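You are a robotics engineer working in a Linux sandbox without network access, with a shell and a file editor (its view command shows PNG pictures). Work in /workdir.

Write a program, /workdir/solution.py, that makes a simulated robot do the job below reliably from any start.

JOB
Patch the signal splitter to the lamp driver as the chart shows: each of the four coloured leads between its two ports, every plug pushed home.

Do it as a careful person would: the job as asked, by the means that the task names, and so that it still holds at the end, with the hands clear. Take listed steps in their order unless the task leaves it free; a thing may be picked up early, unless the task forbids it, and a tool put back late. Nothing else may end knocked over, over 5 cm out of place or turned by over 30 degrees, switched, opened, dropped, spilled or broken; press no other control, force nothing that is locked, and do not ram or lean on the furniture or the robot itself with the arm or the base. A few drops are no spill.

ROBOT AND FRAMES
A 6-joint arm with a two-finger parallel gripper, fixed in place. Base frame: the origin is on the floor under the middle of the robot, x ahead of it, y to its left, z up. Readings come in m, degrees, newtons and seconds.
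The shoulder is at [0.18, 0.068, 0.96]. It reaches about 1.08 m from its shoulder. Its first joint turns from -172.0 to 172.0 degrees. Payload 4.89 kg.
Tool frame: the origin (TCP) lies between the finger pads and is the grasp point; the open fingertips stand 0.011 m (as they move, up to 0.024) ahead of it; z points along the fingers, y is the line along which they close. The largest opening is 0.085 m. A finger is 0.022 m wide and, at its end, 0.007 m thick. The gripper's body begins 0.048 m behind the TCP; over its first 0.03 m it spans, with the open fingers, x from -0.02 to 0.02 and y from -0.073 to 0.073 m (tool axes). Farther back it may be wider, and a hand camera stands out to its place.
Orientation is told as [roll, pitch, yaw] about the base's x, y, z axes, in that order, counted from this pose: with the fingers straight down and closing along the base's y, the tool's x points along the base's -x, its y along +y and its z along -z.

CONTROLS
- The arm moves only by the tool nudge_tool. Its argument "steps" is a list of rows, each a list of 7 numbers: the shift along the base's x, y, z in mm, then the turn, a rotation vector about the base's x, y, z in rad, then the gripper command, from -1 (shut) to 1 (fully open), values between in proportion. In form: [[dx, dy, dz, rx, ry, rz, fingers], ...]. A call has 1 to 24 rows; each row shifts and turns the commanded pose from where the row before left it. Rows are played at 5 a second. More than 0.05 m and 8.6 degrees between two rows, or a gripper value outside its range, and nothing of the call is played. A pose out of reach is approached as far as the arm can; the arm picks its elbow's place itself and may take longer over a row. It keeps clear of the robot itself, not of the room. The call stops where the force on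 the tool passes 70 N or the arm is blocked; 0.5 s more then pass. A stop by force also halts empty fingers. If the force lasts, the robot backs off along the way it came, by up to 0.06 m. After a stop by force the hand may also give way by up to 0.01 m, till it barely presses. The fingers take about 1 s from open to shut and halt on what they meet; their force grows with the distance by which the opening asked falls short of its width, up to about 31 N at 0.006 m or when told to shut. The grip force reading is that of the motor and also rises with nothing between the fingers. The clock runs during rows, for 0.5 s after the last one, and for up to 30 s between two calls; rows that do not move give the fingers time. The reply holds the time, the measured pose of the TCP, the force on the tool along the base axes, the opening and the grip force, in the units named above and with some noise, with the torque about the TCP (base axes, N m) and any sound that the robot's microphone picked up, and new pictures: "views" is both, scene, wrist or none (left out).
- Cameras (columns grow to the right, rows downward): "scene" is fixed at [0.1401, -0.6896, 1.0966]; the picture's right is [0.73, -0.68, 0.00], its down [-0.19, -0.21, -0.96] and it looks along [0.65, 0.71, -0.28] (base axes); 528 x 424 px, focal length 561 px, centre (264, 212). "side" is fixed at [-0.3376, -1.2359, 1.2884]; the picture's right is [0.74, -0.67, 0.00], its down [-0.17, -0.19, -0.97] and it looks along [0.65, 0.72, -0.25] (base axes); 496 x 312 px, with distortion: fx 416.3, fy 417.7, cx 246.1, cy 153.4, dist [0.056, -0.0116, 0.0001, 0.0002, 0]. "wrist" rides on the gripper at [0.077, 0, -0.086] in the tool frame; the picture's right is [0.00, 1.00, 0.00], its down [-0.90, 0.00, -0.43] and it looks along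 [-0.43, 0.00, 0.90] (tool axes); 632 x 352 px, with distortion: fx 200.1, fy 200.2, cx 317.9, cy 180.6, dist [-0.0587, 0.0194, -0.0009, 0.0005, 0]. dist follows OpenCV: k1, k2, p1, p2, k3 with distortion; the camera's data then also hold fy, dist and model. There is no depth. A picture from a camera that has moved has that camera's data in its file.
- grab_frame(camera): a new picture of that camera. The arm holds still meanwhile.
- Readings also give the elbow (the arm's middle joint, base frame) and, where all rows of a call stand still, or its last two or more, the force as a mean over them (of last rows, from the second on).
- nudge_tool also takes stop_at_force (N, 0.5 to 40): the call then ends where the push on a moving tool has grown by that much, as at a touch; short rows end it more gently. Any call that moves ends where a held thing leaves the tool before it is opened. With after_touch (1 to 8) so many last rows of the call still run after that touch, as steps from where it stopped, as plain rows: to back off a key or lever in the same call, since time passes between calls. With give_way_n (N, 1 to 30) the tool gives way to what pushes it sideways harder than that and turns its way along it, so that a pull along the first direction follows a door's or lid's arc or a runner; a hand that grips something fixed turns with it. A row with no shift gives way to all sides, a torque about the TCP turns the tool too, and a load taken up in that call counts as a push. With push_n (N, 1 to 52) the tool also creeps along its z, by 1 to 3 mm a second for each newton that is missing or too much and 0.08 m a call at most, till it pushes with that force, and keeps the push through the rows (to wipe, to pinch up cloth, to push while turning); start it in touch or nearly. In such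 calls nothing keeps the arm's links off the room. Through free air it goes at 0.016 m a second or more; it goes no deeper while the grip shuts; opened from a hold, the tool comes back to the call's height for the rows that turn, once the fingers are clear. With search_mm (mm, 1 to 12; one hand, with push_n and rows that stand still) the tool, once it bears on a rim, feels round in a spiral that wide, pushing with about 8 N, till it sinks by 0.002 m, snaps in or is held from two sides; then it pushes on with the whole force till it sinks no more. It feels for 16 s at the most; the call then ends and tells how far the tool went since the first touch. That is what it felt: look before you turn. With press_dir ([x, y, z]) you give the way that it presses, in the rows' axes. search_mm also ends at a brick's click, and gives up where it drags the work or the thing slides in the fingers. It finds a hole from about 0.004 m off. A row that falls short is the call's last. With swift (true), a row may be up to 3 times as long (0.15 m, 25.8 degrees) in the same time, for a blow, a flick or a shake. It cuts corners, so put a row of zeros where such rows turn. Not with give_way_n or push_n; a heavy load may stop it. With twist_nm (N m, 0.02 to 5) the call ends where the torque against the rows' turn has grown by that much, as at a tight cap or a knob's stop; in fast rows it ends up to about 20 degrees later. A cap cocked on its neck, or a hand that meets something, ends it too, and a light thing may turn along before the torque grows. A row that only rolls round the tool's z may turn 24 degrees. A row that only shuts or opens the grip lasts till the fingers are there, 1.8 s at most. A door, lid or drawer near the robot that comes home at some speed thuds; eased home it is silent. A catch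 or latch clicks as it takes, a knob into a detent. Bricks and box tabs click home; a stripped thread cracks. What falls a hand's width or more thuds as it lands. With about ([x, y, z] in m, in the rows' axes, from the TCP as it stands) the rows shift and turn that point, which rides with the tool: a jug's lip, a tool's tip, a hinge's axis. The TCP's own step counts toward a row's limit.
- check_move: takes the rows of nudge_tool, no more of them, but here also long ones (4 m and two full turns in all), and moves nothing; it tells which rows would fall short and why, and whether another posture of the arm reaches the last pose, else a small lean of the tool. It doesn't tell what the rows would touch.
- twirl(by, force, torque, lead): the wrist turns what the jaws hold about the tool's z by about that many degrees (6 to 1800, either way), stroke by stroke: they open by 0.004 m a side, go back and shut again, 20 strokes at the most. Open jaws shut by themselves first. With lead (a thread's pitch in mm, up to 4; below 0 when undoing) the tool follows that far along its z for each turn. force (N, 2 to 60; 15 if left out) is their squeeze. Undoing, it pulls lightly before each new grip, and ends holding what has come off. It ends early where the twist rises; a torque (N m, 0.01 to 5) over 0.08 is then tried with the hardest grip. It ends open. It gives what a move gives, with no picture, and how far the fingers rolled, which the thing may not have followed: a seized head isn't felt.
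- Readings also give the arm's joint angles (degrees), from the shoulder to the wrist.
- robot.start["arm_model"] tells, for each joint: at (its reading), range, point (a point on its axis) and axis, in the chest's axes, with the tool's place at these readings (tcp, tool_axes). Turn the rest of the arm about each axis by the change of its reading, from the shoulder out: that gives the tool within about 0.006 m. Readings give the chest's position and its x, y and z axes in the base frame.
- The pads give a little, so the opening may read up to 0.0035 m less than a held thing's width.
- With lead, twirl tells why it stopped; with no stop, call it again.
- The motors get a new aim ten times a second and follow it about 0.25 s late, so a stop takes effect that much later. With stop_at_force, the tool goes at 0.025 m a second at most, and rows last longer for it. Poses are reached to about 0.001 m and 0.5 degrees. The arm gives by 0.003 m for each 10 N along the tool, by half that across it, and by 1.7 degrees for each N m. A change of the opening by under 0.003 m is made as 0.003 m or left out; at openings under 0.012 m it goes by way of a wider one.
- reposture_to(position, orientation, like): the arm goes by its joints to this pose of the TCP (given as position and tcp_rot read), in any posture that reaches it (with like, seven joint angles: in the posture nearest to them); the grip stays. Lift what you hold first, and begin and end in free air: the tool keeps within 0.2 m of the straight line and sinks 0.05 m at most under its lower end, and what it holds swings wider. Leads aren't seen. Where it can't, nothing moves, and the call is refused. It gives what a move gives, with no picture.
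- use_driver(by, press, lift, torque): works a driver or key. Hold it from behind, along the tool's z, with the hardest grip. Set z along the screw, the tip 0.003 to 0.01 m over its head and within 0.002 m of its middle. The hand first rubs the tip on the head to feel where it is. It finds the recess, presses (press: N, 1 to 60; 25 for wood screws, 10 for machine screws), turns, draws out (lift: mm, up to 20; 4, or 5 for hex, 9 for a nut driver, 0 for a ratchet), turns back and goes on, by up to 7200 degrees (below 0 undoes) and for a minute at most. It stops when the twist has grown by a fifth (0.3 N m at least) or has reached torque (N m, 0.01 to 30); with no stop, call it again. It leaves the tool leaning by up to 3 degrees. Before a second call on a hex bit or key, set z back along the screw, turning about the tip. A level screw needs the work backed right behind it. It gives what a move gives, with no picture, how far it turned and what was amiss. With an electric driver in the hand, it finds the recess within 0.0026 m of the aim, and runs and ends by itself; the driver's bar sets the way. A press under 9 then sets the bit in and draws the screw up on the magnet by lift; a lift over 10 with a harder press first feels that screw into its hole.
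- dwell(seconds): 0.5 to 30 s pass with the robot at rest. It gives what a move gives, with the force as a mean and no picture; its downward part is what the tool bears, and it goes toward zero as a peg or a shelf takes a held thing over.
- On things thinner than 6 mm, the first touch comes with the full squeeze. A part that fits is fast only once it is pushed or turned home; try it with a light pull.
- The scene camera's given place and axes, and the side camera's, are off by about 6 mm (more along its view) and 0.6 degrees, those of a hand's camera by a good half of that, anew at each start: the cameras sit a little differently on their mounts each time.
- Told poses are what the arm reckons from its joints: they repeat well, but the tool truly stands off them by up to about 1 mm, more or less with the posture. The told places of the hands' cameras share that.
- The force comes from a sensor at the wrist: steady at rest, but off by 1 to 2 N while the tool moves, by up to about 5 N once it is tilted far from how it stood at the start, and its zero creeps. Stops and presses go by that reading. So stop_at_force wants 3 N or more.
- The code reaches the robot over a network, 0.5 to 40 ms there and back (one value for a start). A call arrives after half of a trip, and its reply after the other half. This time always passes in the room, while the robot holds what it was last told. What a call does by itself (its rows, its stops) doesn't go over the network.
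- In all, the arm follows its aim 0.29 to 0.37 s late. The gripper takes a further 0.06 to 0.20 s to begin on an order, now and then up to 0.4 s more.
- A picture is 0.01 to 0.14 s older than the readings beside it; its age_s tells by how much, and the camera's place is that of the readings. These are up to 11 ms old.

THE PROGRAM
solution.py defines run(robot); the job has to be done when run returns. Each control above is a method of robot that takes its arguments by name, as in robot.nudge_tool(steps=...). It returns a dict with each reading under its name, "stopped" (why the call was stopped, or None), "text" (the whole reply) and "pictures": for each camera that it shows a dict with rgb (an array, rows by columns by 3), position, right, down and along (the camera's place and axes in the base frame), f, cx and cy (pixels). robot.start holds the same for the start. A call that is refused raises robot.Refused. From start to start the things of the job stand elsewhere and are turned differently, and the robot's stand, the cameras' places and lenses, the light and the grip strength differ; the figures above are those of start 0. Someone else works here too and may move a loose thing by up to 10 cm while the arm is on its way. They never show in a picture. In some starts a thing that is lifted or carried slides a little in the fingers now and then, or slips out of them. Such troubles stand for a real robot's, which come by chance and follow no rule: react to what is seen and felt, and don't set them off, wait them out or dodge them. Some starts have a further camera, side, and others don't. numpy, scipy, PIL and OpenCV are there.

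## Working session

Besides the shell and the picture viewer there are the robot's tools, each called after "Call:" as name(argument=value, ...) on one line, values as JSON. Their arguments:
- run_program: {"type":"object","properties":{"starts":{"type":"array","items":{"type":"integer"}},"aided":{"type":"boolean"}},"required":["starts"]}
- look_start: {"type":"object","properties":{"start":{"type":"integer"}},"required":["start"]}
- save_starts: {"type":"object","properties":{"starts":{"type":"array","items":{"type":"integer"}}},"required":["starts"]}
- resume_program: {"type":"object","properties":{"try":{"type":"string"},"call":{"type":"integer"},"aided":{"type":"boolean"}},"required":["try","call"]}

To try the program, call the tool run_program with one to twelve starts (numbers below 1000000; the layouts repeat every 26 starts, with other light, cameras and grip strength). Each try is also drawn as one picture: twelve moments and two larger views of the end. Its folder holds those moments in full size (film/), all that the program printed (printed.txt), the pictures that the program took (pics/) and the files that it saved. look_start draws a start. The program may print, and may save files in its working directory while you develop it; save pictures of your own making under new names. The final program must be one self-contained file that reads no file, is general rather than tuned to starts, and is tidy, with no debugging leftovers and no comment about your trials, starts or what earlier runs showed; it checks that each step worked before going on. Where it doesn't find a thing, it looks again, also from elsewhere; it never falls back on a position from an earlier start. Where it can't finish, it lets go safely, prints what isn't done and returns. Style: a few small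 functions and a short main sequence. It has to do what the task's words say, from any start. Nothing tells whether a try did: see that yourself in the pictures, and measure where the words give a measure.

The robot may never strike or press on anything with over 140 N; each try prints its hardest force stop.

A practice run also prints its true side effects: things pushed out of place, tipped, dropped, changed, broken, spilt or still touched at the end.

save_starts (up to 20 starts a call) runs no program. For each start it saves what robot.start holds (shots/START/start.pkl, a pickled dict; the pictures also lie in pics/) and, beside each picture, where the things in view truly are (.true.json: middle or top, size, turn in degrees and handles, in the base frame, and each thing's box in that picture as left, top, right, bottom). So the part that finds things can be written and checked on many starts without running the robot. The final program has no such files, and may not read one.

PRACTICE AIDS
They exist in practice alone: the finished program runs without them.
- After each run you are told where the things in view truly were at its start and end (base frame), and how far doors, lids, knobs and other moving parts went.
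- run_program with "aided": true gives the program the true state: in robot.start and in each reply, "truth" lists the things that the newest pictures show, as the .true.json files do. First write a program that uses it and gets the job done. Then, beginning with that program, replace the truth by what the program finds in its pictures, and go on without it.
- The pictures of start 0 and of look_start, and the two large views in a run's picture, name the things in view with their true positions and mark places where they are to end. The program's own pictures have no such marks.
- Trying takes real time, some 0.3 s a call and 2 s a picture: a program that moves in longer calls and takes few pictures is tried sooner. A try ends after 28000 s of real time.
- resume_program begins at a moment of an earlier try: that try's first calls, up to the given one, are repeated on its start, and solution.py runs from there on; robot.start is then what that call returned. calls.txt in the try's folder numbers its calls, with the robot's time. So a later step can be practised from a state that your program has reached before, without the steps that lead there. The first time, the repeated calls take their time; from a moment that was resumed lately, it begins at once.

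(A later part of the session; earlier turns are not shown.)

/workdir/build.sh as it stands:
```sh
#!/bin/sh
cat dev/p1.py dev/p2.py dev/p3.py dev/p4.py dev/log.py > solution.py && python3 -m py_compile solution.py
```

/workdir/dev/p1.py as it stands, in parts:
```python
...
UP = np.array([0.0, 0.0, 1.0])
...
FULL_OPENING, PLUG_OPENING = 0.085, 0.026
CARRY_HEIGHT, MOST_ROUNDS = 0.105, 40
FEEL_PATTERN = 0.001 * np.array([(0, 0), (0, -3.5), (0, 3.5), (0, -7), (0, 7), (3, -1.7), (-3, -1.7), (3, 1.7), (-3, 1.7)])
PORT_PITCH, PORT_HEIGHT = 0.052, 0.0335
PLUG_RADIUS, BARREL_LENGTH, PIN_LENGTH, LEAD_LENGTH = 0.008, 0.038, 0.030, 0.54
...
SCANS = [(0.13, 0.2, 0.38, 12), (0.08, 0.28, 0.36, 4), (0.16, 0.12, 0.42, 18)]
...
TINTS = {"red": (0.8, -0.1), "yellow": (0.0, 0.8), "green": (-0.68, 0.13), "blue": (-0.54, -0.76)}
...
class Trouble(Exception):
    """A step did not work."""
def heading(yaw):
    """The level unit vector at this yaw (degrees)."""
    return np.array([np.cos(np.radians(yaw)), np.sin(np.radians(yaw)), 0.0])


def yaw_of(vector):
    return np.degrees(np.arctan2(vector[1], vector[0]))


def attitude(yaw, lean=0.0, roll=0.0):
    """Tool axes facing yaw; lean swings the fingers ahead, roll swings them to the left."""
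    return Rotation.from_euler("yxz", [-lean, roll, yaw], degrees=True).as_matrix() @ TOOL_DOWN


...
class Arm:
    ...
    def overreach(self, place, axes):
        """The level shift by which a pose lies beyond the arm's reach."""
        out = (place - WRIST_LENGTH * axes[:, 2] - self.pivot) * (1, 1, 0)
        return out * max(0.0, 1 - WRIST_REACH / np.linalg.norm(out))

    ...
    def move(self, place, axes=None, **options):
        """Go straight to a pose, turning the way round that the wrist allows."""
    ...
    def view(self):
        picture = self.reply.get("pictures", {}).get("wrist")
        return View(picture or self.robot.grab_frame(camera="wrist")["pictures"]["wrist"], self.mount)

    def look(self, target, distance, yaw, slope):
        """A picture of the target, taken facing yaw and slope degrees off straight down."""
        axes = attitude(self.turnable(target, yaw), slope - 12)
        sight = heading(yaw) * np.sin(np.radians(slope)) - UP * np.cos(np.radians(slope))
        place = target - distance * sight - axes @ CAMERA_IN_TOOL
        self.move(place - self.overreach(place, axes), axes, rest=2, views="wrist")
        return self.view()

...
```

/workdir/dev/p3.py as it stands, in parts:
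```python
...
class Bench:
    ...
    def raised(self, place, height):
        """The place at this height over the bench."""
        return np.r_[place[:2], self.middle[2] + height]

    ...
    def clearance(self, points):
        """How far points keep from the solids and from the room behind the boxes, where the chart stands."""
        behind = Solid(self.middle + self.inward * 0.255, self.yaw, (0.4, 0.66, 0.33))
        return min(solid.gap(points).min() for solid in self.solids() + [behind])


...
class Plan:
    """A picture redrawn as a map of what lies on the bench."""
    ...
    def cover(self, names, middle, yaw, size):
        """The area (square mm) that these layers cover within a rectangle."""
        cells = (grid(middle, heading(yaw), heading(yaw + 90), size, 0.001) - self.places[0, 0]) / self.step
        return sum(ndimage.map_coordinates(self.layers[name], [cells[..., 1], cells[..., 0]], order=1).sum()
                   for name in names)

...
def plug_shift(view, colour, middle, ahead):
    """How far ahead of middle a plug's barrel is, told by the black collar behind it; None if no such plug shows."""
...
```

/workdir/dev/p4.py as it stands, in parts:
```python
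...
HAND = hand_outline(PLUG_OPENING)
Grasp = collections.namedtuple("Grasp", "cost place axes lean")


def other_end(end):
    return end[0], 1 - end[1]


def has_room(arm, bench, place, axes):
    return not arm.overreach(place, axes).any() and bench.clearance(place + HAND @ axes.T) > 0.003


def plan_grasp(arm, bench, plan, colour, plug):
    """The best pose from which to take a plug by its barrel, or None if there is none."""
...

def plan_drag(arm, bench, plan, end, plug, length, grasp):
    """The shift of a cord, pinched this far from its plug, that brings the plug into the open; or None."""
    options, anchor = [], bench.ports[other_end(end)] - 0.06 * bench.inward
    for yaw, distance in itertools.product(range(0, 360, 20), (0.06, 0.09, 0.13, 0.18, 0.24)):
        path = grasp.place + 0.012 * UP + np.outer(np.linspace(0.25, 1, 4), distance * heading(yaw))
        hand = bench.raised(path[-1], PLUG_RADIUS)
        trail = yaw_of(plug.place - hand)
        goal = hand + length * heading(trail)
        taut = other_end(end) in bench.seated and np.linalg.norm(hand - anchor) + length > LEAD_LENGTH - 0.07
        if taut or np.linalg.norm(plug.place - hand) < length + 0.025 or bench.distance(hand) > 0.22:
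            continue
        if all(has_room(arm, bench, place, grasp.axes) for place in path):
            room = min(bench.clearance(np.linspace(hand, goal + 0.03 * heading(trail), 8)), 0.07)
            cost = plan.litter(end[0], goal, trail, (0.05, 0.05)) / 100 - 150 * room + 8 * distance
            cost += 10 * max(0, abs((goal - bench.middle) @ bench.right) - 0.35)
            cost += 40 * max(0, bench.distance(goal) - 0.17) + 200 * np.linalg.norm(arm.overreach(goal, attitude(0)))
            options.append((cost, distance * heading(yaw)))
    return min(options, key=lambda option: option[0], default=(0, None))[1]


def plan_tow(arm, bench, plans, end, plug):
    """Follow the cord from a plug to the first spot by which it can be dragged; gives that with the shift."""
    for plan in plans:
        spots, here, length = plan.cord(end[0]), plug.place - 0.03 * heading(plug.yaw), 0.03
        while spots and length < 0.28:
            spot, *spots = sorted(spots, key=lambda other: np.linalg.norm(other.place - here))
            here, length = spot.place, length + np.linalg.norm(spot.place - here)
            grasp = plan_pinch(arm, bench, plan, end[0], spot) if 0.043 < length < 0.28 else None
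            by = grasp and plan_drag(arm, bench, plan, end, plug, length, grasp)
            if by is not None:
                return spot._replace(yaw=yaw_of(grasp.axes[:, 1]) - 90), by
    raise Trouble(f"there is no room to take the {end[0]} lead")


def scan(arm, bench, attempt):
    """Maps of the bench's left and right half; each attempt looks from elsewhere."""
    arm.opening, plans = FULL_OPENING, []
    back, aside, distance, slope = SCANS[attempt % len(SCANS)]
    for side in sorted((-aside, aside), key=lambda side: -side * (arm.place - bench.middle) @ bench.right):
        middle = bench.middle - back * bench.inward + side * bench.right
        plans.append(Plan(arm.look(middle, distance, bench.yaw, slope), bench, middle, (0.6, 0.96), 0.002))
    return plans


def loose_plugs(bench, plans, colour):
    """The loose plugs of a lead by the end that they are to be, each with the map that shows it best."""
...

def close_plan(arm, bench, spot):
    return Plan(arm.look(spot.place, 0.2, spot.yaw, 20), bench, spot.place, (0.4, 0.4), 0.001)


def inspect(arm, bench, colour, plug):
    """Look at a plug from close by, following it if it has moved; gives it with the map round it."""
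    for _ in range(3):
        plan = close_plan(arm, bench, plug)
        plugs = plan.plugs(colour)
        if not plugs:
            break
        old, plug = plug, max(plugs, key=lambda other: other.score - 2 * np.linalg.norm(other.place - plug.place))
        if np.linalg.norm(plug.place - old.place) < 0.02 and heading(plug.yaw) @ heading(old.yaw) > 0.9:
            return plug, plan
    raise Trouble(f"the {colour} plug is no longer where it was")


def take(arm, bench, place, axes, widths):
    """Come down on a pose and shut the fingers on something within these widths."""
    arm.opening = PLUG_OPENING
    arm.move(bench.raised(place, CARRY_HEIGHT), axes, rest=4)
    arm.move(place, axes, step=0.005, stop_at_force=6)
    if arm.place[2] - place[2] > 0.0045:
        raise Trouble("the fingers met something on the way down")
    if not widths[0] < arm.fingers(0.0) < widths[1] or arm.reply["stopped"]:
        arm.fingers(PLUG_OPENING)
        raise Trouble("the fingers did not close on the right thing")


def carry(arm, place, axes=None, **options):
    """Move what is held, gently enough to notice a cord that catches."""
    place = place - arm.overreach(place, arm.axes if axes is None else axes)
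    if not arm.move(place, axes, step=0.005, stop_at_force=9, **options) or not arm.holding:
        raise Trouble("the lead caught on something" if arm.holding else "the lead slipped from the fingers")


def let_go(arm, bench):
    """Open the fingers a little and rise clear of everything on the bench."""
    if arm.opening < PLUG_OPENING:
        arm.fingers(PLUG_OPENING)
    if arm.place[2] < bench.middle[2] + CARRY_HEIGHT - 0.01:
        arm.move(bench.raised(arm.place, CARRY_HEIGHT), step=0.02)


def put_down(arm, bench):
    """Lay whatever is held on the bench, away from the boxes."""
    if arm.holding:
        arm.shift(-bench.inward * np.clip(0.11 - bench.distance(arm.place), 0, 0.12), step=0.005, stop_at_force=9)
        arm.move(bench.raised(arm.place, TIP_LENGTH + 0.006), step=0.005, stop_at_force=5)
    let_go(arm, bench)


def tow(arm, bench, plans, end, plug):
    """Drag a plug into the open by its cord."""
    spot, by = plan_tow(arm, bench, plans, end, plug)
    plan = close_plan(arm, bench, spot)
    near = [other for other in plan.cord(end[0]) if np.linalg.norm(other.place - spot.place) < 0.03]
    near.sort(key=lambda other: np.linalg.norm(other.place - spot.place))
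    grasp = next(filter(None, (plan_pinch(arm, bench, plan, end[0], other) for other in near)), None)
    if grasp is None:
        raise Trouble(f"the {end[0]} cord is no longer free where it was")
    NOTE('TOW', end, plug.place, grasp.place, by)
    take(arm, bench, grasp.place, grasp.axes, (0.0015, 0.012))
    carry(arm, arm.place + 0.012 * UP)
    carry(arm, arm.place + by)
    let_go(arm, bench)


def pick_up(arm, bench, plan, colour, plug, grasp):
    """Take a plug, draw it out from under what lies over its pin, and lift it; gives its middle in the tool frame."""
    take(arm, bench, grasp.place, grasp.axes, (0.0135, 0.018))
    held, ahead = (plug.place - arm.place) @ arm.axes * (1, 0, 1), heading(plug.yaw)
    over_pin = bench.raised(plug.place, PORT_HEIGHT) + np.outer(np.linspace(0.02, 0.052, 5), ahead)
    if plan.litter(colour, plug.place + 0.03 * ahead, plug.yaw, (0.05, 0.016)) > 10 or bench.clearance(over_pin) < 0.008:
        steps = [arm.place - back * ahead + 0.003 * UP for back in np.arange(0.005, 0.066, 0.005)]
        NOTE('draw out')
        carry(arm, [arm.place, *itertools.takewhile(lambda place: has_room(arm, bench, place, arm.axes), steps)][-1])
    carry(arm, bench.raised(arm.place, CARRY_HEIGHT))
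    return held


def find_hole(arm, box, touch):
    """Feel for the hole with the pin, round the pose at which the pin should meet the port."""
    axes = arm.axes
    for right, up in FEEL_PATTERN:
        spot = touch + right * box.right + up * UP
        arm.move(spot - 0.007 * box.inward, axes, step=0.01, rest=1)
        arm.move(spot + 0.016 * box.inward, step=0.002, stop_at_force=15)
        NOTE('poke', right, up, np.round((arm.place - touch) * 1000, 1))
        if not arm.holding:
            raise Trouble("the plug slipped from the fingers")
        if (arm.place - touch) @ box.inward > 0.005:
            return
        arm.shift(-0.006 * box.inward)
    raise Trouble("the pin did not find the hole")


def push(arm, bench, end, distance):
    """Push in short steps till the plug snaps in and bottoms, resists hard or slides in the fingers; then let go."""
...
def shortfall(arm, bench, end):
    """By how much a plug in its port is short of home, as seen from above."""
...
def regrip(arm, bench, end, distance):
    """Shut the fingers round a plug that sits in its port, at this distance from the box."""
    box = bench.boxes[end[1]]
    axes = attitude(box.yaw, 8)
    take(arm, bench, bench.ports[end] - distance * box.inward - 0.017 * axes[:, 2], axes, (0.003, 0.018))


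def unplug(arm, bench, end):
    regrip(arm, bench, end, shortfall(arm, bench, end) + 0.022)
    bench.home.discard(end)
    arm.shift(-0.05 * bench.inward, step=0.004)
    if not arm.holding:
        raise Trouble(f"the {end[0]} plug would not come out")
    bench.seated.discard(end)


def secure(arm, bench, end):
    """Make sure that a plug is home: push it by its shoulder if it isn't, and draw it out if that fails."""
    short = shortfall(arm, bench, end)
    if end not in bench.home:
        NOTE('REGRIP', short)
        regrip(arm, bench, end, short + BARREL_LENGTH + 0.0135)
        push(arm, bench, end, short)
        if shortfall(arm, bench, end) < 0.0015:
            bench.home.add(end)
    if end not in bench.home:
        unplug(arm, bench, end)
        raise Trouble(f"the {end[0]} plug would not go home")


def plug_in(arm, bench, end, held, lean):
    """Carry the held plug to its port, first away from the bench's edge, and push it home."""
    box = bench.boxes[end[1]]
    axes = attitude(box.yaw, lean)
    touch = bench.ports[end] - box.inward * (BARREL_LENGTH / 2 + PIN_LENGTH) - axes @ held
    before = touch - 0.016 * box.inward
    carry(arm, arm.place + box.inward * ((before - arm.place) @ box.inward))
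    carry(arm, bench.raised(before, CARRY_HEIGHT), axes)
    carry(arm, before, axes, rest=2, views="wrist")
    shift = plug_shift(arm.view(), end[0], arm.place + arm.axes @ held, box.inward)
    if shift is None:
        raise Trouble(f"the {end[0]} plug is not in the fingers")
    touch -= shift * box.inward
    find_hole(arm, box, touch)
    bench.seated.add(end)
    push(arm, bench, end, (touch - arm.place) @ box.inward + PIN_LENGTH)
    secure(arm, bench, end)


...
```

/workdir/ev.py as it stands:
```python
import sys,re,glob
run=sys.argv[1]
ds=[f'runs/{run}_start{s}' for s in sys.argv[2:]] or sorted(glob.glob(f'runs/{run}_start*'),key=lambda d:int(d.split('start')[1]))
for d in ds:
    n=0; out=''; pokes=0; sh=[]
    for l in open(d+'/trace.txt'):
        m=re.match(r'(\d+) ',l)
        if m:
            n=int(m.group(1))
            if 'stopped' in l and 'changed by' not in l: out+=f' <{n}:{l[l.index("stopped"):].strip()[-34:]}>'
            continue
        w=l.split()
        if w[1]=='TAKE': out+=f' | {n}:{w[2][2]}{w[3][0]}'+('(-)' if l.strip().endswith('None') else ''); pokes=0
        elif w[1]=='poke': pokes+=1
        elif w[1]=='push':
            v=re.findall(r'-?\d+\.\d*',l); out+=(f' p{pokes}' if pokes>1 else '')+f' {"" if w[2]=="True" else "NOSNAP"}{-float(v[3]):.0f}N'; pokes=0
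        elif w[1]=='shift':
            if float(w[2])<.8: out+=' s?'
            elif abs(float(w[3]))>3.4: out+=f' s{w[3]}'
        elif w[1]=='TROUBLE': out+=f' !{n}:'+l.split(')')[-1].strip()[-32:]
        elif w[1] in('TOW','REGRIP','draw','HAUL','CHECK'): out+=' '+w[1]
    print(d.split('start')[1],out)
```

View /workdir/v/a.png

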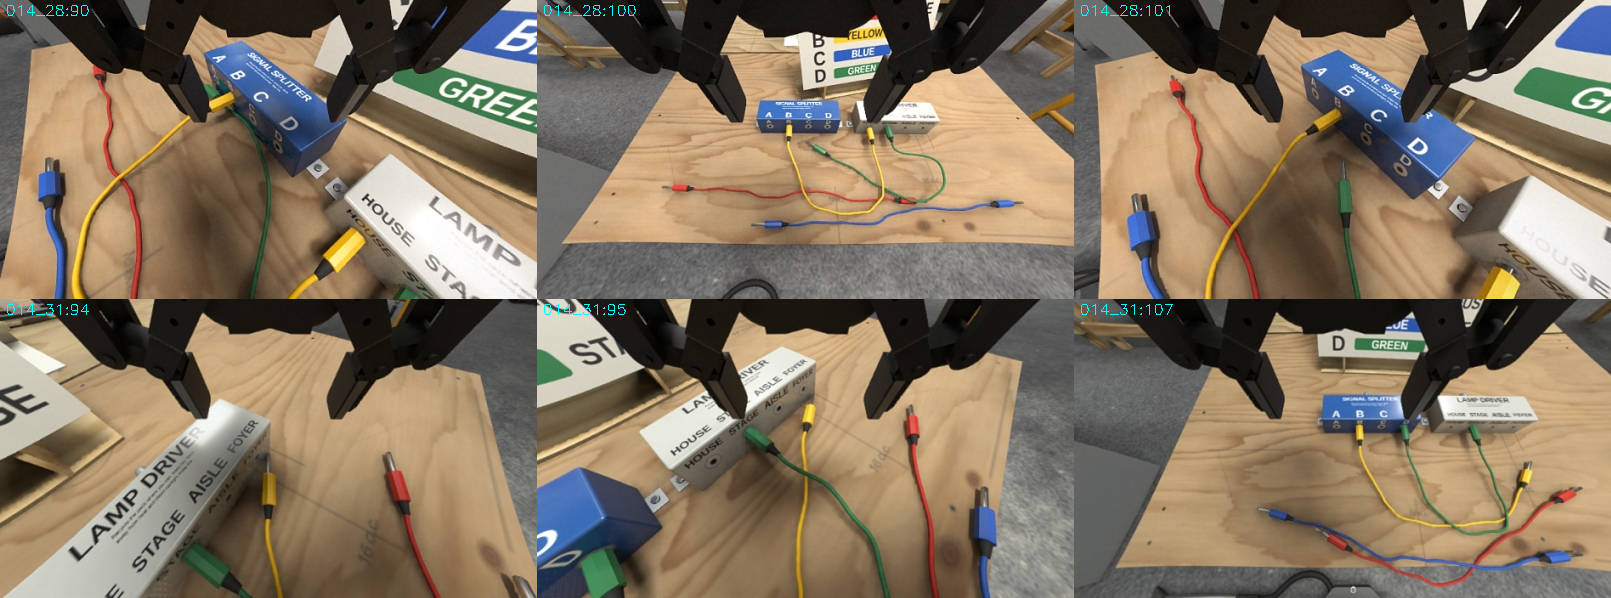

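```bash
cd /workdir; cp dev/p4.py dev/p4_v14.txt; python3 - <<'E'
p=open('dev/p4.py').read()
def sub(a,b,new):
    global p
    i=p.index(a); j=p.index(b,i) if b else len(p)
    p=p[:i]+new+p[j:]
p=p.replace('''Grasp = collections.namedtuple("Grasp", "cost place axes lean")
''','''Grasp = collections.namedtuple("Grasp", "cost place axes lean")
Sighting = collections.namedtuple("Sighting", "plug plan grasp")
''')
sub('def plan_drag','def plan_tow','''def plan_drag(arm, bench, plan, end, plug, length, grasp):
    """The shift of a cord, pinched this far from its plug, that brings the plug into the open; or None."""
    options, anchor = [], bench.ports[other_end(end)] - 0.06 * bench.inward
    loops = {colour for colour, _ in bench.seated} - {end[0]}
    for yaw, distance in itertools.product(range(0, 360, 20), (0.06, 0.09, 0.13, 0.18)):
        path = grasp.place + 0.012 * UP + np.outer(np.linspace(0.25, 1, 4), distance * heading(yaw))
        hand, lane = bench.raised(path[-1], PLUG_RADIUS), (path[1], yaw, (distance + 0.03, 0.03))
        trail = yaw_of(plug.place - hand)
        goal = hand + length * heading(trail)
        taut = other_end(end) in bench.seated and np.linalg.norm(hand - anchor) + length > LEAD_LENGTH - 0.07
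        if taut or np.linalg.norm(plug.place - hand) < length + 0.025 or bench.distance(hand) > 0.2:
            continue
        if plan.cover(loops, *lane) < 30 and all(has_room(arm, bench, place, grasp.axes) for place in path):
            room = min(bench.clearance(np.linspace(hand, goal + 0.03 * heading(trail), 8)), 0.07)
            litter = plan.litter(end[0], goal, trail, (0.05, 0.05)) + plan.litter(end[0], *lane)
            cost = litter / 100 - 150 * room + 8 * distance + 40 * max(0, bench.distance(goal) - 0.17)
            options.append((cost + 200 * np.linalg.norm(arm.overreach(goal, attitude(0))), distance * heading(yaw)))
    return min(options, key=lambda option: option[0], default=(0, None))[1]


''')
sub('def scan','def close_plan','''def loose_plugs(arm, bench, plans, colour):
    """Sightings of a lead's loose plugs, by the end that each is to be."""
    ends, kept = [(colour, side) for side in (0, 1) if (colour, side) not in bench.seated], []
    found = [(plug, plan) for plan in plans for plug in plan.plugs(colour)[:3]] if ends else []
    for plug, plan in sorted(found, key=lambda pair: -pair[0].score):
        if len(kept) < len(ends) and all(np.linalg.norm(plug.place - other.plug.place) > 0.04 for other in kept):
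            kept.append(Sighting(plug, plan, plan_grasp(arm, bench, plan, colour, plug)))
    kept.sort(key=lambda sighting: sighting.plug.place @ bench.right)
    if len(kept) == 1 < len(ends):
        ends = [ends[int((kept[0].plug.place - bench.middle) @ bench.right > 0)]]
    return dict(zip(ends, kept))


def scan(arm, bench, attempt):
    """Look over the bench's left and right half for loose plugs; each attempt looks from elsewhere."""
    arm.opening, plans = FULL_OPENING, []
    back, aside, distance, slope = SCANS[attempt % len(SCANS)]
    for side in sorted((-aside, aside), key=lambda side: -side * (arm.place - bench.middle) @ bench.right):
        middle = bench.middle - back * bench.inward + side * bench.right
        plans.append(Plan(arm.look(middle, distance, bench.yaw, slope), bench, middle, (0.6, 1.0), 0.002))
    return {end: seen for colour in TINTS for end, seen in loose_plugs(arm, bench, plans, colour).items()}


def priority(arm, bench, sightings, end):
    """Lower goes first: begun leads, then leads near the boxes, by the plug that is easier to take."""
    seen, partner = sightings.get(end), sightings.get(other_end(end))
    if other_end(end) in bench.seated:
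        return -5.0 if seen and seen.grasp else -3.0
    if seen is None:
        return 30.0
    cost = (seen.grasp.cost if seen.grasp else 7) - 2 * np.linalg.norm(seen.plug.place - arm.pivot)
    behind = (partner or seen).plug.place
    # Slack in the cord pushes the plug that stays behind, which may lie near the bench's edge.
    slack = max(0.0, LEAD_LENGTH - abs((behind - bench.ports[end]) @ bench.right))
    cost += slack * (1 + 200 * max(0.0, bench.distance(behind) - 0.17))
    return cost + 10 * (bench.distance(seen.plug.place) + bench.distance(behind))


def is_cramped(bench, seen):
    """Whether a loose plug is out of sight, can't be taken, or lies under the row of ports."""
    if seen is None or seen.grasp is None:
        return True
    return bench.distance(seen.plug.place) < 0.055 and abs((seen.plug.place - bench.middle) @ bench.right) < 0.29


''')
sub('def inspect','def take','''def inspect(arm, bench, colour, plug):
    """Look at a plug from close by, following it if it has moved; None if it can't be made out."""
    for _ in range(3):
        plan = close_plan(arm, bench, plug)
        plugs = plan.plugs(colour)
        if not plugs:
            break
        old, plug = plug, max(plugs, key=lambda other: other.score - 2 * np.linalg.norm(other.place - plug.place))
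        if np.linalg.norm(plug.place - old.place) < 0.02 and heading(plug.yaw) @ heading(old.yaw) > 0.9:
            return Sighting(plug, plan, plan_grasp(arm, bench, plan, colour, plug))
    return None


''')
p=p.replace('''    carry(arm, arm.place + by)
    let_go(arm, bench)
''','''    carry(arm, arm.place + by)
    carry(arm, arm.place - 0.015 * heading(yaw_of(by)))
    let_go(arm, bench)
''')
sub('def pick_up','def find_hole','''def pick_up(arm, bench, colour, seen):
    """Take a plug, draw it out from under what lies over its pin, and lift it; gives its middle in the tool frame."""
    plug, plan, grasp = seen
    take(arm, bench, grasp.place, grasp.axes, (0.0135, 0.018))
    held, ahead = (plug.place - arm.place) @ arm.axes * (1, 0, 1), heading(plug.yaw)
    headroom = bench.clearance(bench.raised(plug.place, PORT_HEIGHT) + np.outer(np.linspace(0.02, 0.052, 5), ahead))
    if headroom < 0.008 or plan.litter(colour, plug.place + 0.035 * ahead, plug.yaw, (0.06, 0.02)) > 10:
        steps = [arm.place - back * ahead + 0.003 * UP for back in np.arange(0.005, 0.066, 0.005)]
        NOTE('draw out')
        carry(arm, [arm.place, *itertools.takewhile(lambda place: has_room(arm, bench, place, arm.axes), steps)][-1])
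    carry(arm, bench.raised(arm.place, CARRY_HEIGHT))
    return held


''')
p=p.replace("        if (arm.place - touch) @ box.inward > 0.005:\n","        if (arm.place - touch) @ box.inward > 0.0095:\n")
p=p.replace("        arm.shift(-0.006 * box.inward)\n    raise Trouble(\"the pin","        arm.move(spot - 0.007 * box.inward, step=0.01)\n    raise Trouble(\"the pin")
sub('def unplug','def secure','''def unplug(arm, bench, end):
    """Draw a plug out of its port and lift it; gives its middle in the tool frame."""
    distance = shortfall(arm, bench, end) + BARREL_LENGTH / 2
    regrip(arm, bench, end, distance + 0.005)
    held = (bench.ports[end] - distance * bench.inward - arm.place) @ arm.axes * (1, 0, 1)
    bench.home.discard(end)
    arm.shift(-0.05 * bench.inward, step=0.004)
    if not arm.holding:
        raise Trouble(f"the {end[0]} plug would not come out")
    bench.seated.discard(end)
    carry(arm, bench.raised(arm.place, CARRY_HEIGHT))
    return held


''')
sub('def plug_in','def run','''def plug_in(arm, bench, end, held, lean, lay_out):
    """Carry the held plug to its port and push it home.

    With lay_out, the whole lead is lifted on the way and set down with its other plug in the open.
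    """
    box = bench.boxes[end[1]]
    axes = attitude(box.yaw, lean)
    touch = bench.ports[end] - box.inward * (BARREL_LENGTH / 2 + PIN_LENGTH) - axes @ held
    before = touch - 0.016 * box.inward
    carry(arm, arm.place + box.inward * ((before - arm.place) @ box.inward))
    if lay_out:
        NOTE('SWEEP')
        landing = bench.ports[end] - 0.1 * bench.inward + bench.right * (-0.5 if end[1] else 0.5)
        carry(arm, bench.raised(landing, LEAD_LENGTH + 0.09), attitude(bench.yaw, 70))
    carry(arm, bench.raised(before, CARRY_HEIGHT), axes)
    carry(arm, before, axes, rest=2, views="wrist")
    shift = plug_shift(arm.view(), end[0], arm.place + arm.axes @ held, box.inward)
    if shift is None:
        raise Trouble(f"the {end[0]} plug is not in the fingers")
    touch -= shift * box.inward
    find_hole(arm, box, touch)
    bench.seated.add(end)
    push(arm, bench, end, (touch - arm.place) @ box.inward + PIN_LENGTH)
    secure(arm, bench, end)


def connect(arm, bench, end, sightings, tries):
    """Plug one end in. If it can't be taken, free it instead: by its cord, or by laying the lead out anew."""
    colour, partner = end[0], other_end(end)
    seen = inspect(arm, bench, colour, sightings[end].plug) if end in sightings else None
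    NOTE('TAKE', end, seen and seen.plug, seen and seen.grasp and (seen.grasp.cost, seen.grasp.lean))
    if seen and seen.grasp and tries["take"] < 2:
        tries["take"] += 1
        lay_out = partner not in bench.seated and is_cramped(bench, sightings.get(partner))
        return plug_in(arm, bench, end, pick_up(arm, bench, colour, seen), seen.grasp.lean, lay_out)
    tries["take"], tries["free"] = 0, tries["free"] + 1
    if partner in bench.seated and tries["free"] % 2 == 0:
        NOTE('HAUL')
        return plug_in(arm, bench, partner, unplug(arm, bench, partner), 8, lay_out=True)
    if seen is None:
        raise Trouble(f"a {colour} plug could not be made out")
    return tow(arm, bench, (seen.plan, sightings[end].plan), end, seen.plug)


def patch(arm, bench):
    """Connect end after end, till a last look shows every plug home or too much has gone wrong."""
    setbacks, tries = collections.Counter(), collections.defaultdict(collections.Counter)
    for _ in range(MOST_ROUNDS):
        end, loose = None, [end for end in bench.ports if end not in bench.seated]
        try:
            if not loose:
                NOTE('CHECK')
                for end in sorted(bench.ports, key=lambda end: bench.ports[end] @ bench.right):
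                    secure(arm, bench, end)
                return
            sightings = scan(arm, bench, sum(setbacks.values()))
            NOTE('choose', [(round(priority(arm, bench, sightings, e) + 1.5 * setbacks[e], 1), e) for e in loose])
            end = min(loose, key=lambda end: priority(arm, bench, sightings, end) + 1.5 * setbacks[end])
            connect(arm, bench, end, sightings, tries[end])
        except (Trouble, arm.robot.Refused) as trouble:
            NOTE('TROUBLE', end, trouble)
            print(f"Trying again: {trouble}.")
            put_down(arm, bench)
        setbacks[end] += end not in bench.home


''')
open('dev/p4.py','w').write(p)
p=open('dev/p1.py').read()
p=p.replace("FEEL_PATTERN = 0.001 * np.array([(0, 0), (0, -3.5), (0, 3.5), (0, -7), (0, 7), (3, -1.7), (-3, -1.7), (3, 1.7), (-3, 1.7)])",
"# Where the pin feels for a hole, as (to the right, up) from where it is expected.\nFEEL_PATTERN = 0.001 * np.array([(0, 0), (0, 3.5), (0, -3.5), (0, 7), (0, -7), (3, 2), (-3, 2), (3, -2), (-3, -2)])")
open('dev/p1.py','w').write(p)
E
sed -i "s/'draw','HAUL','CHECK'/'draw','HAUL','CHECK','SWEEP'/" ev.py
./build.sh; python3 ev.py 012 13 14 22 | cut -c1-50; grep -h -B1 -A0 "# push" runs/01[24]_start*/trace.txt >/dev/null; python3 - <<'E'
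import glob,re
from collections import Counter
C=Counter()
for f in glob.glob('/workdir/runs/01[24]_start*/trace.txt'):
    last=None
    for l in open(f):
        w=l.split()
        if len(w)>1 and w[1]=='poke': last=(w[2],w[3])
        elif len(w)>1 and w[1]=='push' and last: C[last]+=1; last=None
print(C)
E
```

```text
13  | 16:y1 16N | 37:y0 s-3.5 18N | 57:g1 16N | 76
14  | 16:y1 12N | 37:y0(-) TOW | 49:y0 p3 14N | 76
22  | 16:y0 14N | 36:y1 15N | 55:g0 12N | 75:g1 p6
Counter({('0.0', '0.0'): 200, ('0.0', '0.0035'): 5, ('0.003', '-0.0017'): 1})
```

```bash
cd /workdir && ls && ls dev && cat build.sh final.sh && wc -l dev/p*.py && cat dev/p4.py
```

```text
__pycache__
build.sh
dev
ev.py
final.sh
m.py
pics
pk.py
runs
shots
solution.py
start0
tr.py
v
vw.py
base.py
g1.py
g2.py
g3.py
g4.py
geo.py
lib.py
log.py
mkres.py
mont.py
off.py
p1.py
p2.py
p3.py
p3_old.txt
p4.py
p4_old.txt
p4_v14.txt
x1.py
#!/bin/sh
cat dev/p1.py dev/p2.py dev/p3.py dev/p4.py dev/log.py > solution.py && python3 -m py_compile solution.py
#!/bin/sh
cat dev/p1.py dev/p2.py dev/p3.py dev/p4.py | grep -v '^ *NOTE(' > solution.py && python3 -m py_compile solution.py
  282 dev/p1.py
  104 dev/p2.py
  130 dev/p3.py
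  381 dev/p4.py
  897 total


def hand_outline(opening):
    """Points on the hull of the hand and its camera, in the tool frame."""
    tiers, heights = [0, 0.02, 0.04, 0.05, 0.06, 0.1, 0.12, 0.26], np.r_[0:0.08:0.004, 0.08:0.26:0.02]
    half_x = np.interp(heights, tiers, [0.011, 0.012, 0.0195, 0.0195, 0.0195, 0.03, 0.045, 0.05])
    half_y = np.interp(heights, tiers, [0.007, 0.012, 0.022, 0.035, 0.039, 0.04, 0.04, 0.04]) + opening / 2
    rim = [(a, b) for a in np.linspace(-1, 1, 5) for b in np.linspace(-1, 1, 7)]
    hand = [(a * x, b * y, TIP_LENGTH - h) for h, x, y in zip(heights, half_x, half_y) for a, b in rim]
    return np.vstack([hand, [CAMERA_IN_TOOL + (0.022 * a, 0.045 * b, 0.01) for a, b in rim]])


HAND = hand_outline(PLUG_OPENING)
Grasp = collections.namedtuple("Grasp", "cost place axes lean")
Sighting = collections.namedtuple("Sighting", "plug plan grasp")


def other_end(end):
    return end[0], 1 - end[1]


def has_room(arm, bench, place, axes):
    return not arm.overreach(place, axes).any() and bench.clearance(place + HAND @ axes.T) > 0.003


def plan_grasp(arm, bench, plan, colour, plug):
    """The best pose from which to take a plug by its barrel, or None if there is none."""
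    if plan.litter(colour, plug.place, plug.yaw, (0.032, 0.008)) > 12:
        return None
    yaw, options = arm.turnable(plug.place, plug.yaw), []
    for back in (0.006, 0.001, 0.011):
        middle = plug.place - back * heading(plug.yaw)
        beside, across = (plan.litter(colour, middle, yaw, (0.024, width)) for width in (0.044, 0.012))
        lowest = 0.0058 if beside > 15 else 0.0015
        for lean, roll in itertools.product((8, 0, 16), (0, 8, -8)):
            axes = attitude(yaw, lean, roll)
            setback = (PLUG_RADIUS - lowest + (HAND @ axes[2]).min()) / axes[2, 2]
            depth, place = TIP_LENGTH - setback, middle - setback * axes[:, 2]
            cost = abs(lean - 8) / 20 + abs(roll) / 8 + abs(back - 0.006) * 60 + beside / 100 + across / 10
            if across < 25 and depth > 0.0015 and has_room(arm, bench, place, axes):
                options.append(Grasp(cost + 400 * max(0.0, 0.004 - depth), place, axes, lean))
    return min(options, key=lambda grasp: grasp.cost, default=None)


def plan_pinch(arm, bench, plan, colour, spot):
    """A pose from which to pinch the cord at a spot, or None."""
    if plan.litter(colour, spot.place, spot.yaw, (0.026, 0.036)) < 10:
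        for lean, yaw in itertools.product((0, 15), (spot.yaw, spot.yaw + 180)):
            axes = attitude(yaw, lean)
            place = bench.raised(spot.place, 0) - (HAND @ axes[2]).min() * UP - TIP_LENGTH * axes[:, 2] * (1, 1, 0)
            if heading(yaw) @ heading(yaw_of(place - arm.pivot)) > -0.7 and has_room(arm, bench, place, axes):
                return Grasp(0.0, place, axes, lean)
    return None


def plan_drag(arm, bench, plan, end, plug, length, grasp):
    """The shift of a cord, pinched this far from its plug, that brings the plug into the open; or None."""
    options, anchor = [], bench.ports[other_end(end)] - 0.06 * bench.inward
    loops = {colour for colour, _ in bench.seated} - {end[0]}
    for yaw, distance in itertools.product(range(0, 360, 20), (0.06, 0.09, 0.13, 0.18)):
        path = grasp.place + 0.012 * UP + np.outer(np.linspace(0.25, 1, 4), distance * heading(yaw))
        hand, lane = bench.raised(path[-1], PLUG_RADIUS), (path[1], yaw, (distance + 0.03, 0.03))
        trail = yaw_of(plug.place - hand)
        goal = hand + length * heading(trail)
        taut = other_end(end) in bench.seated and np.linalg.norm(hand - anchor) + length > LEAD_LENGTH - 0.07
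        if taut or np.linalg.norm(plug.place - hand) < length + 0.025 or bench.distance(hand) > 0.2:
            continue
        if plan.cover(loops, *lane) < 30 and all(has_room(arm, bench, place, grasp.axes) for place in path):
            room = min(bench.clearance(np.linspace(hand, goal + 0.03 * heading(trail), 8)), 0.07)
            litter = plan.litter(end[0], goal, trail, (0.05, 0.05)) + plan.litter(end[0], *lane)
            cost = litter / 100 - 150 * room + 8 * distance + 40 * max(0, bench.distance(goal) - 0.17)
            options.append((cost + 200 * np.linalg.norm(arm.overreach(goal, attitude(0))), distance * heading(yaw)))
    return min(options, key=lambda option: option[0], default=(0, None))[1]


def plan_tow(arm, bench, plans, end, plug):
    """Follow the cord from a plug to the first spot by which it can be dragged; gives that with the shift."""
    for plan in plans:
        spots, here, length = plan.cord(end[0]), plug.place - 0.03 * heading(plug.yaw), 0.03
        while spots and length < 0.28:
            spot, *spots = sorted(spots, key=lambda other: np.linalg.norm(other.place - here))
            here, length = spot.place, length + np.linalg.norm(spot.place - here)
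            grasp = plan_pinch(arm, bench, plan, end[0], spot) if 0.043 < length < 0.28 else None
            by = grasp and plan_drag(arm, bench, plan, end, plug, length, grasp)
            if by is not None:
                return spot._replace(yaw=yaw_of(grasp.axes[:, 1]) - 90), by
    raise Trouble(f"there is no room to take the {end[0]} lead")


def loose_plugs(arm, bench, plans, colour):
    """Sightings of a lead's loose plugs, by the end that each is to be."""
    ends, kept = [(colour, side) for side in (0, 1) if (colour, side) not in bench.seated], []
    found = [(plug, plan) for plan in plans for plug in plan.plugs(colour)[:3]] if ends else []
    for plug, plan in sorted(found, key=lambda pair: -pair[0].score):
        if len(kept) < len(ends) and all(np.linalg.norm(plug.place - other.plug.place) > 0.04 for other in kept):
            kept.append(Sighting(plug, plan, plan_grasp(arm, bench, plan, colour, plug)))
    kept.sort(key=lambda sighting: sighting.plug.place @ bench.right)
    if len(kept) == 1 < len(ends):
        ends = [ends[int((kept[0].plug.place - bench.middle) @ bench.right > 0)]]
    return dict(zip(ends, kept))


def scan(arm, bench, attempt):
    """Look over the bench's left and right half for loose plugs; each attempt looks from elsewhere."""
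    arm.opening, plans = FULL_OPENING, []
    back, aside, distance, slope = SCANS[attempt % len(SCANS)]
    for side in sorted((-aside, aside), key=lambda side: -side * (arm.place - bench.middle) @ bench.right):
        middle = bench.middle - back * bench.inward + side * bench.right
        plans.append(Plan(arm.look(middle, distance, bench.yaw, slope), bench, middle, (0.6, 1.0), 0.002))
    return {end: seen for colour in TINTS for end, seen in loose_plugs(arm, bench, plans, colour).items()}


def priority(arm, bench, sightings, end):
    """Lower goes first: begun leads, then leads near the boxes, by the plug that is easier to take."""
    seen, partner = sightings.get(end), sightings.get(other_end(end))
    if other_end(end) in bench.seated:
        return -5.0 if seen and seen.grasp else -3.0
    if seen is None:
        return 30.0
    cost = (seen.grasp.cost if seen.grasp else 7) - 2 * np.linalg.norm(seen.plug.place - arm.pivot)
    behind = (partner or seen).plug.place
    # Slack in the cord pushes the plug that stays behind, which may lie near the bench's edge.
    slack = max(0.0, LEAD_LENGTH - abs((behind - bench.ports[end]) @ bench.right))
    cost += slack * (1 + 200 * max(0.0, bench.distance(behind) - 0.17))
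    return cost + 10 * (bench.distance(seen.plug.place) + bench.distance(behind))


def is_cramped(bench, seen):
    """Whether a loose plug is out of sight, can't be taken, or lies under the row of ports."""
    if seen is None or seen.grasp is None:
        return True
    return bench.distance(seen.plug.place) < 0.055 and abs((seen.plug.place - bench.middle) @ bench.right) < 0.29


def close_plan(arm, bench, spot):
    return Plan(arm.look(spot.place, 0.2, spot.yaw, 20), bench, spot.place, (0.4, 0.4), 0.001)


def inspect(arm, bench, colour, plug):
    """Look at a plug from close by, following it if it has moved; None if it can't be made out."""
    for _ in range(3):
        plan = close_plan(arm, bench, plug)
        plugs = plan.plugs(colour)
        if not plugs:
            break
        old, plug = plug, max(plugs, key=lambda other: other.score - 2 * np.linalg.norm(other.place - plug.place))
        if np.linalg.norm(plug.place - old.place) < 0.02 and heading(plug.yaw) @ heading(old.yaw) > 0.9:
            return Sighting(plug, plan, plan_grasp(arm, bench, plan, colour, plug))
    return None


def take(arm, bench, place, axes, widths):
    """Come down on a pose and shut the fingers on something within these widths."""
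    arm.opening = PLUG_OPENING
    arm.move(bench.raised(place, CARRY_HEIGHT), axes, rest=4)
    arm.move(place, axes, step=0.005, stop_at_force=6)
    if arm.place[2] - place[2] > 0.0045:
        raise Trouble("the fingers met something on the way down")
    if not widths[0] < arm.fingers(0.0) < widths[1] or arm.reply["stopped"]:
        arm.fingers(PLUG_OPENING)
        raise Trouble("the fingers did not close on the right thing")


def carry(arm, place, axes=None, **options):
    """Move what is held, gently enough to notice a cord that catches."""
    place = place - arm.overreach(place, arm.axes if axes is None else axes)
    if not arm.move(place, axes, step=0.005, stop_at_force=9, **options) or not arm.holding:
        raise Trouble("the lead caught on something" if arm.holding else "the lead slipped from the fingers")


def let_go(arm, bench):
    """Open the fingers a little and rise clear of everything on the bench."""
    if arm.opening < PLUG_OPENING:
        arm.fingers(PLUG_OPENING)
    if arm.place[2] < bench.middle[2] + CARRY_HEIGHT - 0.01:
        arm.move(bench.raised(arm.place, CARRY_HEIGHT), step=0.02)


def put_down(arm, bench):
    """Lay whatever is held on the bench, away from the boxes."""
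    if arm.holding:
        arm.shift(-bench.inward * np.clip(0.11 - bench.distance(arm.place), 0, 0.12), step=0.005, stop_at_force=9)
        arm.move(bench.raised(arm.place, TIP_LENGTH + 0.006), step=0.005, stop_at_force=5)
    let_go(arm, bench)


def tow(arm, bench, plans, end, plug):
    """Drag a plug into the open by its cord."""
    spot, by = plan_tow(arm, bench, plans, end, plug)
    plan = close_plan(arm, bench, spot)
    near = [other for other in plan.cord(end[0]) if np.linalg.norm(other.place - spot.place) < 0.03]
    near.sort(key=lambda other: np.linalg.norm(other.place - spot.place))
    grasp = next(filter(None, (plan_pinch(arm, bench, plan, end[0], other) for other in near)), None)
    if grasp is None:
        raise Trouble(f"the {end[0]} cord is no longer free where it was")
    NOTE('TOW', end, plug.place, grasp.place, by)
    take(arm, bench, grasp.place, grasp.axes, (0.0015, 0.012))
    carry(arm, arm.place + 0.012 * UP)
    carry(arm, arm.place + by)
    carry(arm, arm.place - 0.015 * heading(yaw_of(by)))
    let_go(arm, bench)


def pick_up(arm, bench, colour, seen):
    """Take a plug, draw it out from under what lies over its pin, and lift it; gives its middle in the tool frame."""
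    plug, plan, grasp = seen
    take(arm, bench, grasp.place, grasp.axes, (0.0135, 0.018))
    held, ahead = (plug.place - arm.place) @ arm.axes * (1, 0, 1), heading(plug.yaw)
    headroom = bench.clearance(bench.raised(plug.place, PORT_HEIGHT) + np.outer(np.linspace(0.02, 0.052, 5), ahead))
    if headroom < 0.008 or plan.litter(colour, plug.place + 0.035 * ahead, plug.yaw, (0.06, 0.02)) > 10:
        steps = [arm.place - back * ahead + 0.003 * UP for back in np.arange(0.005, 0.066, 0.005)]
        NOTE('draw out')
        carry(arm, [arm.place, *itertools.takewhile(lambda place: has_room(arm, bench, place, arm.axes), steps)][-1])
    carry(arm, bench.raised(arm.place, CARRY_HEIGHT))
    return held


def find_hole(arm, box, touch):
    """Feel for the hole with the pin, round the pose at which the pin should meet the port."""
    axes = arm.axes
    for right, up in FEEL_PATTERN:
        spot = touch + right * box.right + up * UP
        arm.move(spot - 0.007 * box.inward, axes, step=0.01, rest=1)
        arm.move(spot + 0.016 * box.inward, step=0.002, stop_at_force=15)
        NOTE('poke', right, up, np.round((arm.place - touch) * 1000, 1))
        if not arm.holding:
            raise Trouble("the plug slipped from the fingers")
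        if (arm.place - touch) @ box.inward > 0.0095:
            return
        arm.move(spot - 0.007 * box.inward, step=0.01)
    raise Trouble("the pin did not find the hole")


def push(arm, bench, end, distance):
    """Push in short steps till the plug snaps in and bottoms, resists hard or slides in the fingers; then let go."""
    box, arm.snapped = bench.boxes[end[1]], False
    arm.shift(box.inward * np.clip(distance, 0.002, 0.014), step=0.004)
    for _ in range(24):
        room = (box.middle - arm.place - 0.017 * arm.axes[:, 2]) @ box.inward
        if arm.snapped or arm.reply["stopped"] or room < 0.0145 or arm.reply["ft_force"] @ box.inward < -48:
            break
        arm.shift(0.002 * box.inward)
    NOTE('push', arm.snapped, np.round([room * 1000, 0., 0.], 1), arm.reply['ft_force'])
    if arm.snapped:
        arm.shift(0.003 * box.inward)
        bench.home.add(end)
    arm.shift(box.inward * 0.0003 * (arm.reply["ft_force"] @ box.inward), rest=1)
    let_go(arm, bench)


def shortfall(arm, bench, end):
    """By how much a plug in its port is short of home, as seen from above."""
    box, port = bench.boxes[end[1]], bench.ports[end]
    middle = port - box.inward * BARREL_LENGTH / 2
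    arm.move(bench.raised(middle - 0.005 * box.inward, CARRY_HEIGHT), attitude(box.yaw, 8), step=0.02, rest=3,
             views="wrist")
    view = arm.view()
    shift = plug_shift(view, end[0], middle, box.inward)
    if shift is None and end in bench.home and hole_pixel(view, box, port) is None:
        return 0.0  # Cords hide the plug, but its port is not empty.
    if shift is None or shift < -0.003:
        bench.home.discard(end)
    if shift is None or shift < -0.024:
        bench.seated.discard(end)
        raise Trouble(f"the {end[0]} plug is not in its port")
    return -shift


def regrip(arm, bench, end, distance):
    """Shut the fingers round a plug that sits in its port, at this distance from the box."""
    box = bench.boxes[end[1]]
    axes = attitude(box.yaw, 8)
    take(arm, bench, bench.ports[end] - distance * box.inward - 0.017 * axes[:, 2], axes, (0.003, 0.018))


def unplug(arm, bench, end):
    """Draw a plug out of its port and lift it; gives its middle in the tool frame."""
    distance = shortfall(arm, bench, end) + BARREL_LENGTH / 2
    regrip(arm, bench, end, distance + 0.005)
    held = (bench.ports[end] - distance * bench.inward - arm.place) @ arm.axes * (1, 0, 1)
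    bench.home.discard(end)
    arm.shift(-0.05 * bench.inward, step=0.004)
    if not arm.holding:
        raise Trouble(f"the {end[0]} plug would not come out")
    bench.seated.discard(end)
    carry(arm, bench.raised(arm.place, CARRY_HEIGHT))
    return held


def secure(arm, bench, end):
    """Make sure that a plug is home: push it by its shoulder if it isn't, and draw it out if that fails."""
    short = shortfall(arm, bench, end)
    if end not in bench.home:
        NOTE('REGRIP', short)
        regrip(arm, bench, end, short + BARREL_LENGTH + 0.0135)
        push(arm, bench, end, short)
        if shortfall(arm, bench, end) < 0.0015:
            bench.home.add(end)
    if end not in bench.home:
        unplug(arm, bench, end)
        raise Trouble(f"the {end[0]} plug would not go home")


def plug_in(arm, bench, end, held, lean, lay_out):
    """Carry the held plug to its port and push it home.

    With lay_out, the whole lead is lifted on the way and set down with its other plug in the open.
    """
    box = bench.boxes[end[1]]
    axes = attitude(box.yaw, lean)
    touch = bench.ports[end] - box.inward * (BARREL_LENGTH / 2 + PIN_LENGTH) - axes @ held
    before = touch - 0.016 * box.inward
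    carry(arm, arm.place + box.inward * ((before - arm.place) @ box.inward))
    if lay_out:
        NOTE('SWEEP')
        landing = bench.ports[end] - 0.1 * bench.inward + bench.right * (-0.5 if end[1] else 0.5)
        carry(arm, bench.raised(landing, LEAD_LENGTH + 0.09), attitude(bench.yaw, 70))
    carry(arm, bench.raised(before, CARRY_HEIGHT), axes)
    carry(arm, before, axes, rest=2, views="wrist")
    shift = plug_shift(arm.view(), end[0], arm.place + arm.axes @ held, box.inward)
    if shift is None:
        raise Trouble(f"the {end[0]} plug is not in the fingers")
    touch -= shift * box.inward
    find_hole(arm, box, touch)
    bench.seated.add(end)
    push(arm, bench, end, (touch - arm.place) @ box.inward + PIN_LENGTH)
    secure(arm, bench, end)


def connect(arm, bench, end, sightings, tries):
    """Plug one end in. If it can't be taken, free it instead: by its cord, or by laying the lead out anew."""
    colour, partner = end[0], other_end(end)
    seen = inspect(arm, bench, colour, sightings[end].plug) if end in sightings else None
    NOTE('TAKE', end, seen and seen.plug, seen and seen.grasp and (seen.grasp.cost, seen.grasp.lean))
    if seen and seen.grasp and tries["take"] < 2:
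        tries["take"] += 1
        lay_out = partner not in bench.seated and is_cramped(bench, sightings.get(partner))
        return plug_in(arm, bench, end, pick_up(arm, bench, colour, seen), seen.grasp.lean, lay_out)
    tries["take"], tries["free"] = 0, tries["free"] + 1
    if partner in bench.seated and tries["free"] % 2 == 0:
        NOTE('HAUL')
        return plug_in(arm, bench, partner, unplug(arm, bench, partner), 8, lay_out=True)
    if seen is None:
        raise Trouble(f"a {colour} plug could not be made out")
    return tow(arm, bench, (seen.plan, sightings[end].plan), end, seen.plug)


def patch(arm, bench):
    """Connect end after end, till a last look shows every plug home or too much has gone wrong."""
    setbacks, tries = collections.Counter(), collections.defaultdict(collections.Counter)
    for _ in range(MOST_ROUNDS):
        end, loose = None, [end for end in bench.ports if end not in bench.seated]
        try:
            if not loose:
                NOTE('CHECK')
                for end in sorted(bench.ports, key=lambda end: bench.ports[end] @ bench.right):
                    secure(arm, bench, end)
                return
            sightings = scan(arm, bench, sum(setbacks.values()))
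            NOTE('choose', [(round(priority(arm, bench, sightings, e) + 1.5 * setbacks[e], 1), e) for e in loose])
            end = min(loose, key=lambda end: priority(arm, bench, sightings, end) + 1.5 * setbacks[end])
            connect(arm, bench, end, sightings, tries[end])
        except (Trouble, arm.robot.Refused) as trouble:
            NOTE('TROUBLE', end, trouble)
            print(f"Trying again: {trouble}.")
            put_down(arm, bench)
        setbacks[end] += end not in bench.home


def run(robot):
    arm = Arm(robot)
    try:
        bench = survey(arm)
        patch(arm, bench)
        arm.shift(0.12 * UP - 0.1 * bench.inward)
    except (Trouble, robot.Refused) as trouble:
        arm.fingers(FULL_OPENING)
        print(f"The patching is not done: {trouble}.")
        return
    left = [f"{end[0]} at the {('splitter', 'driver')[end[1]]}" for end in bench.ports if end not in bench.home]
    print(f"Not plugged home: {', '.join(left)}." if left else "All four leads are patched.")
```

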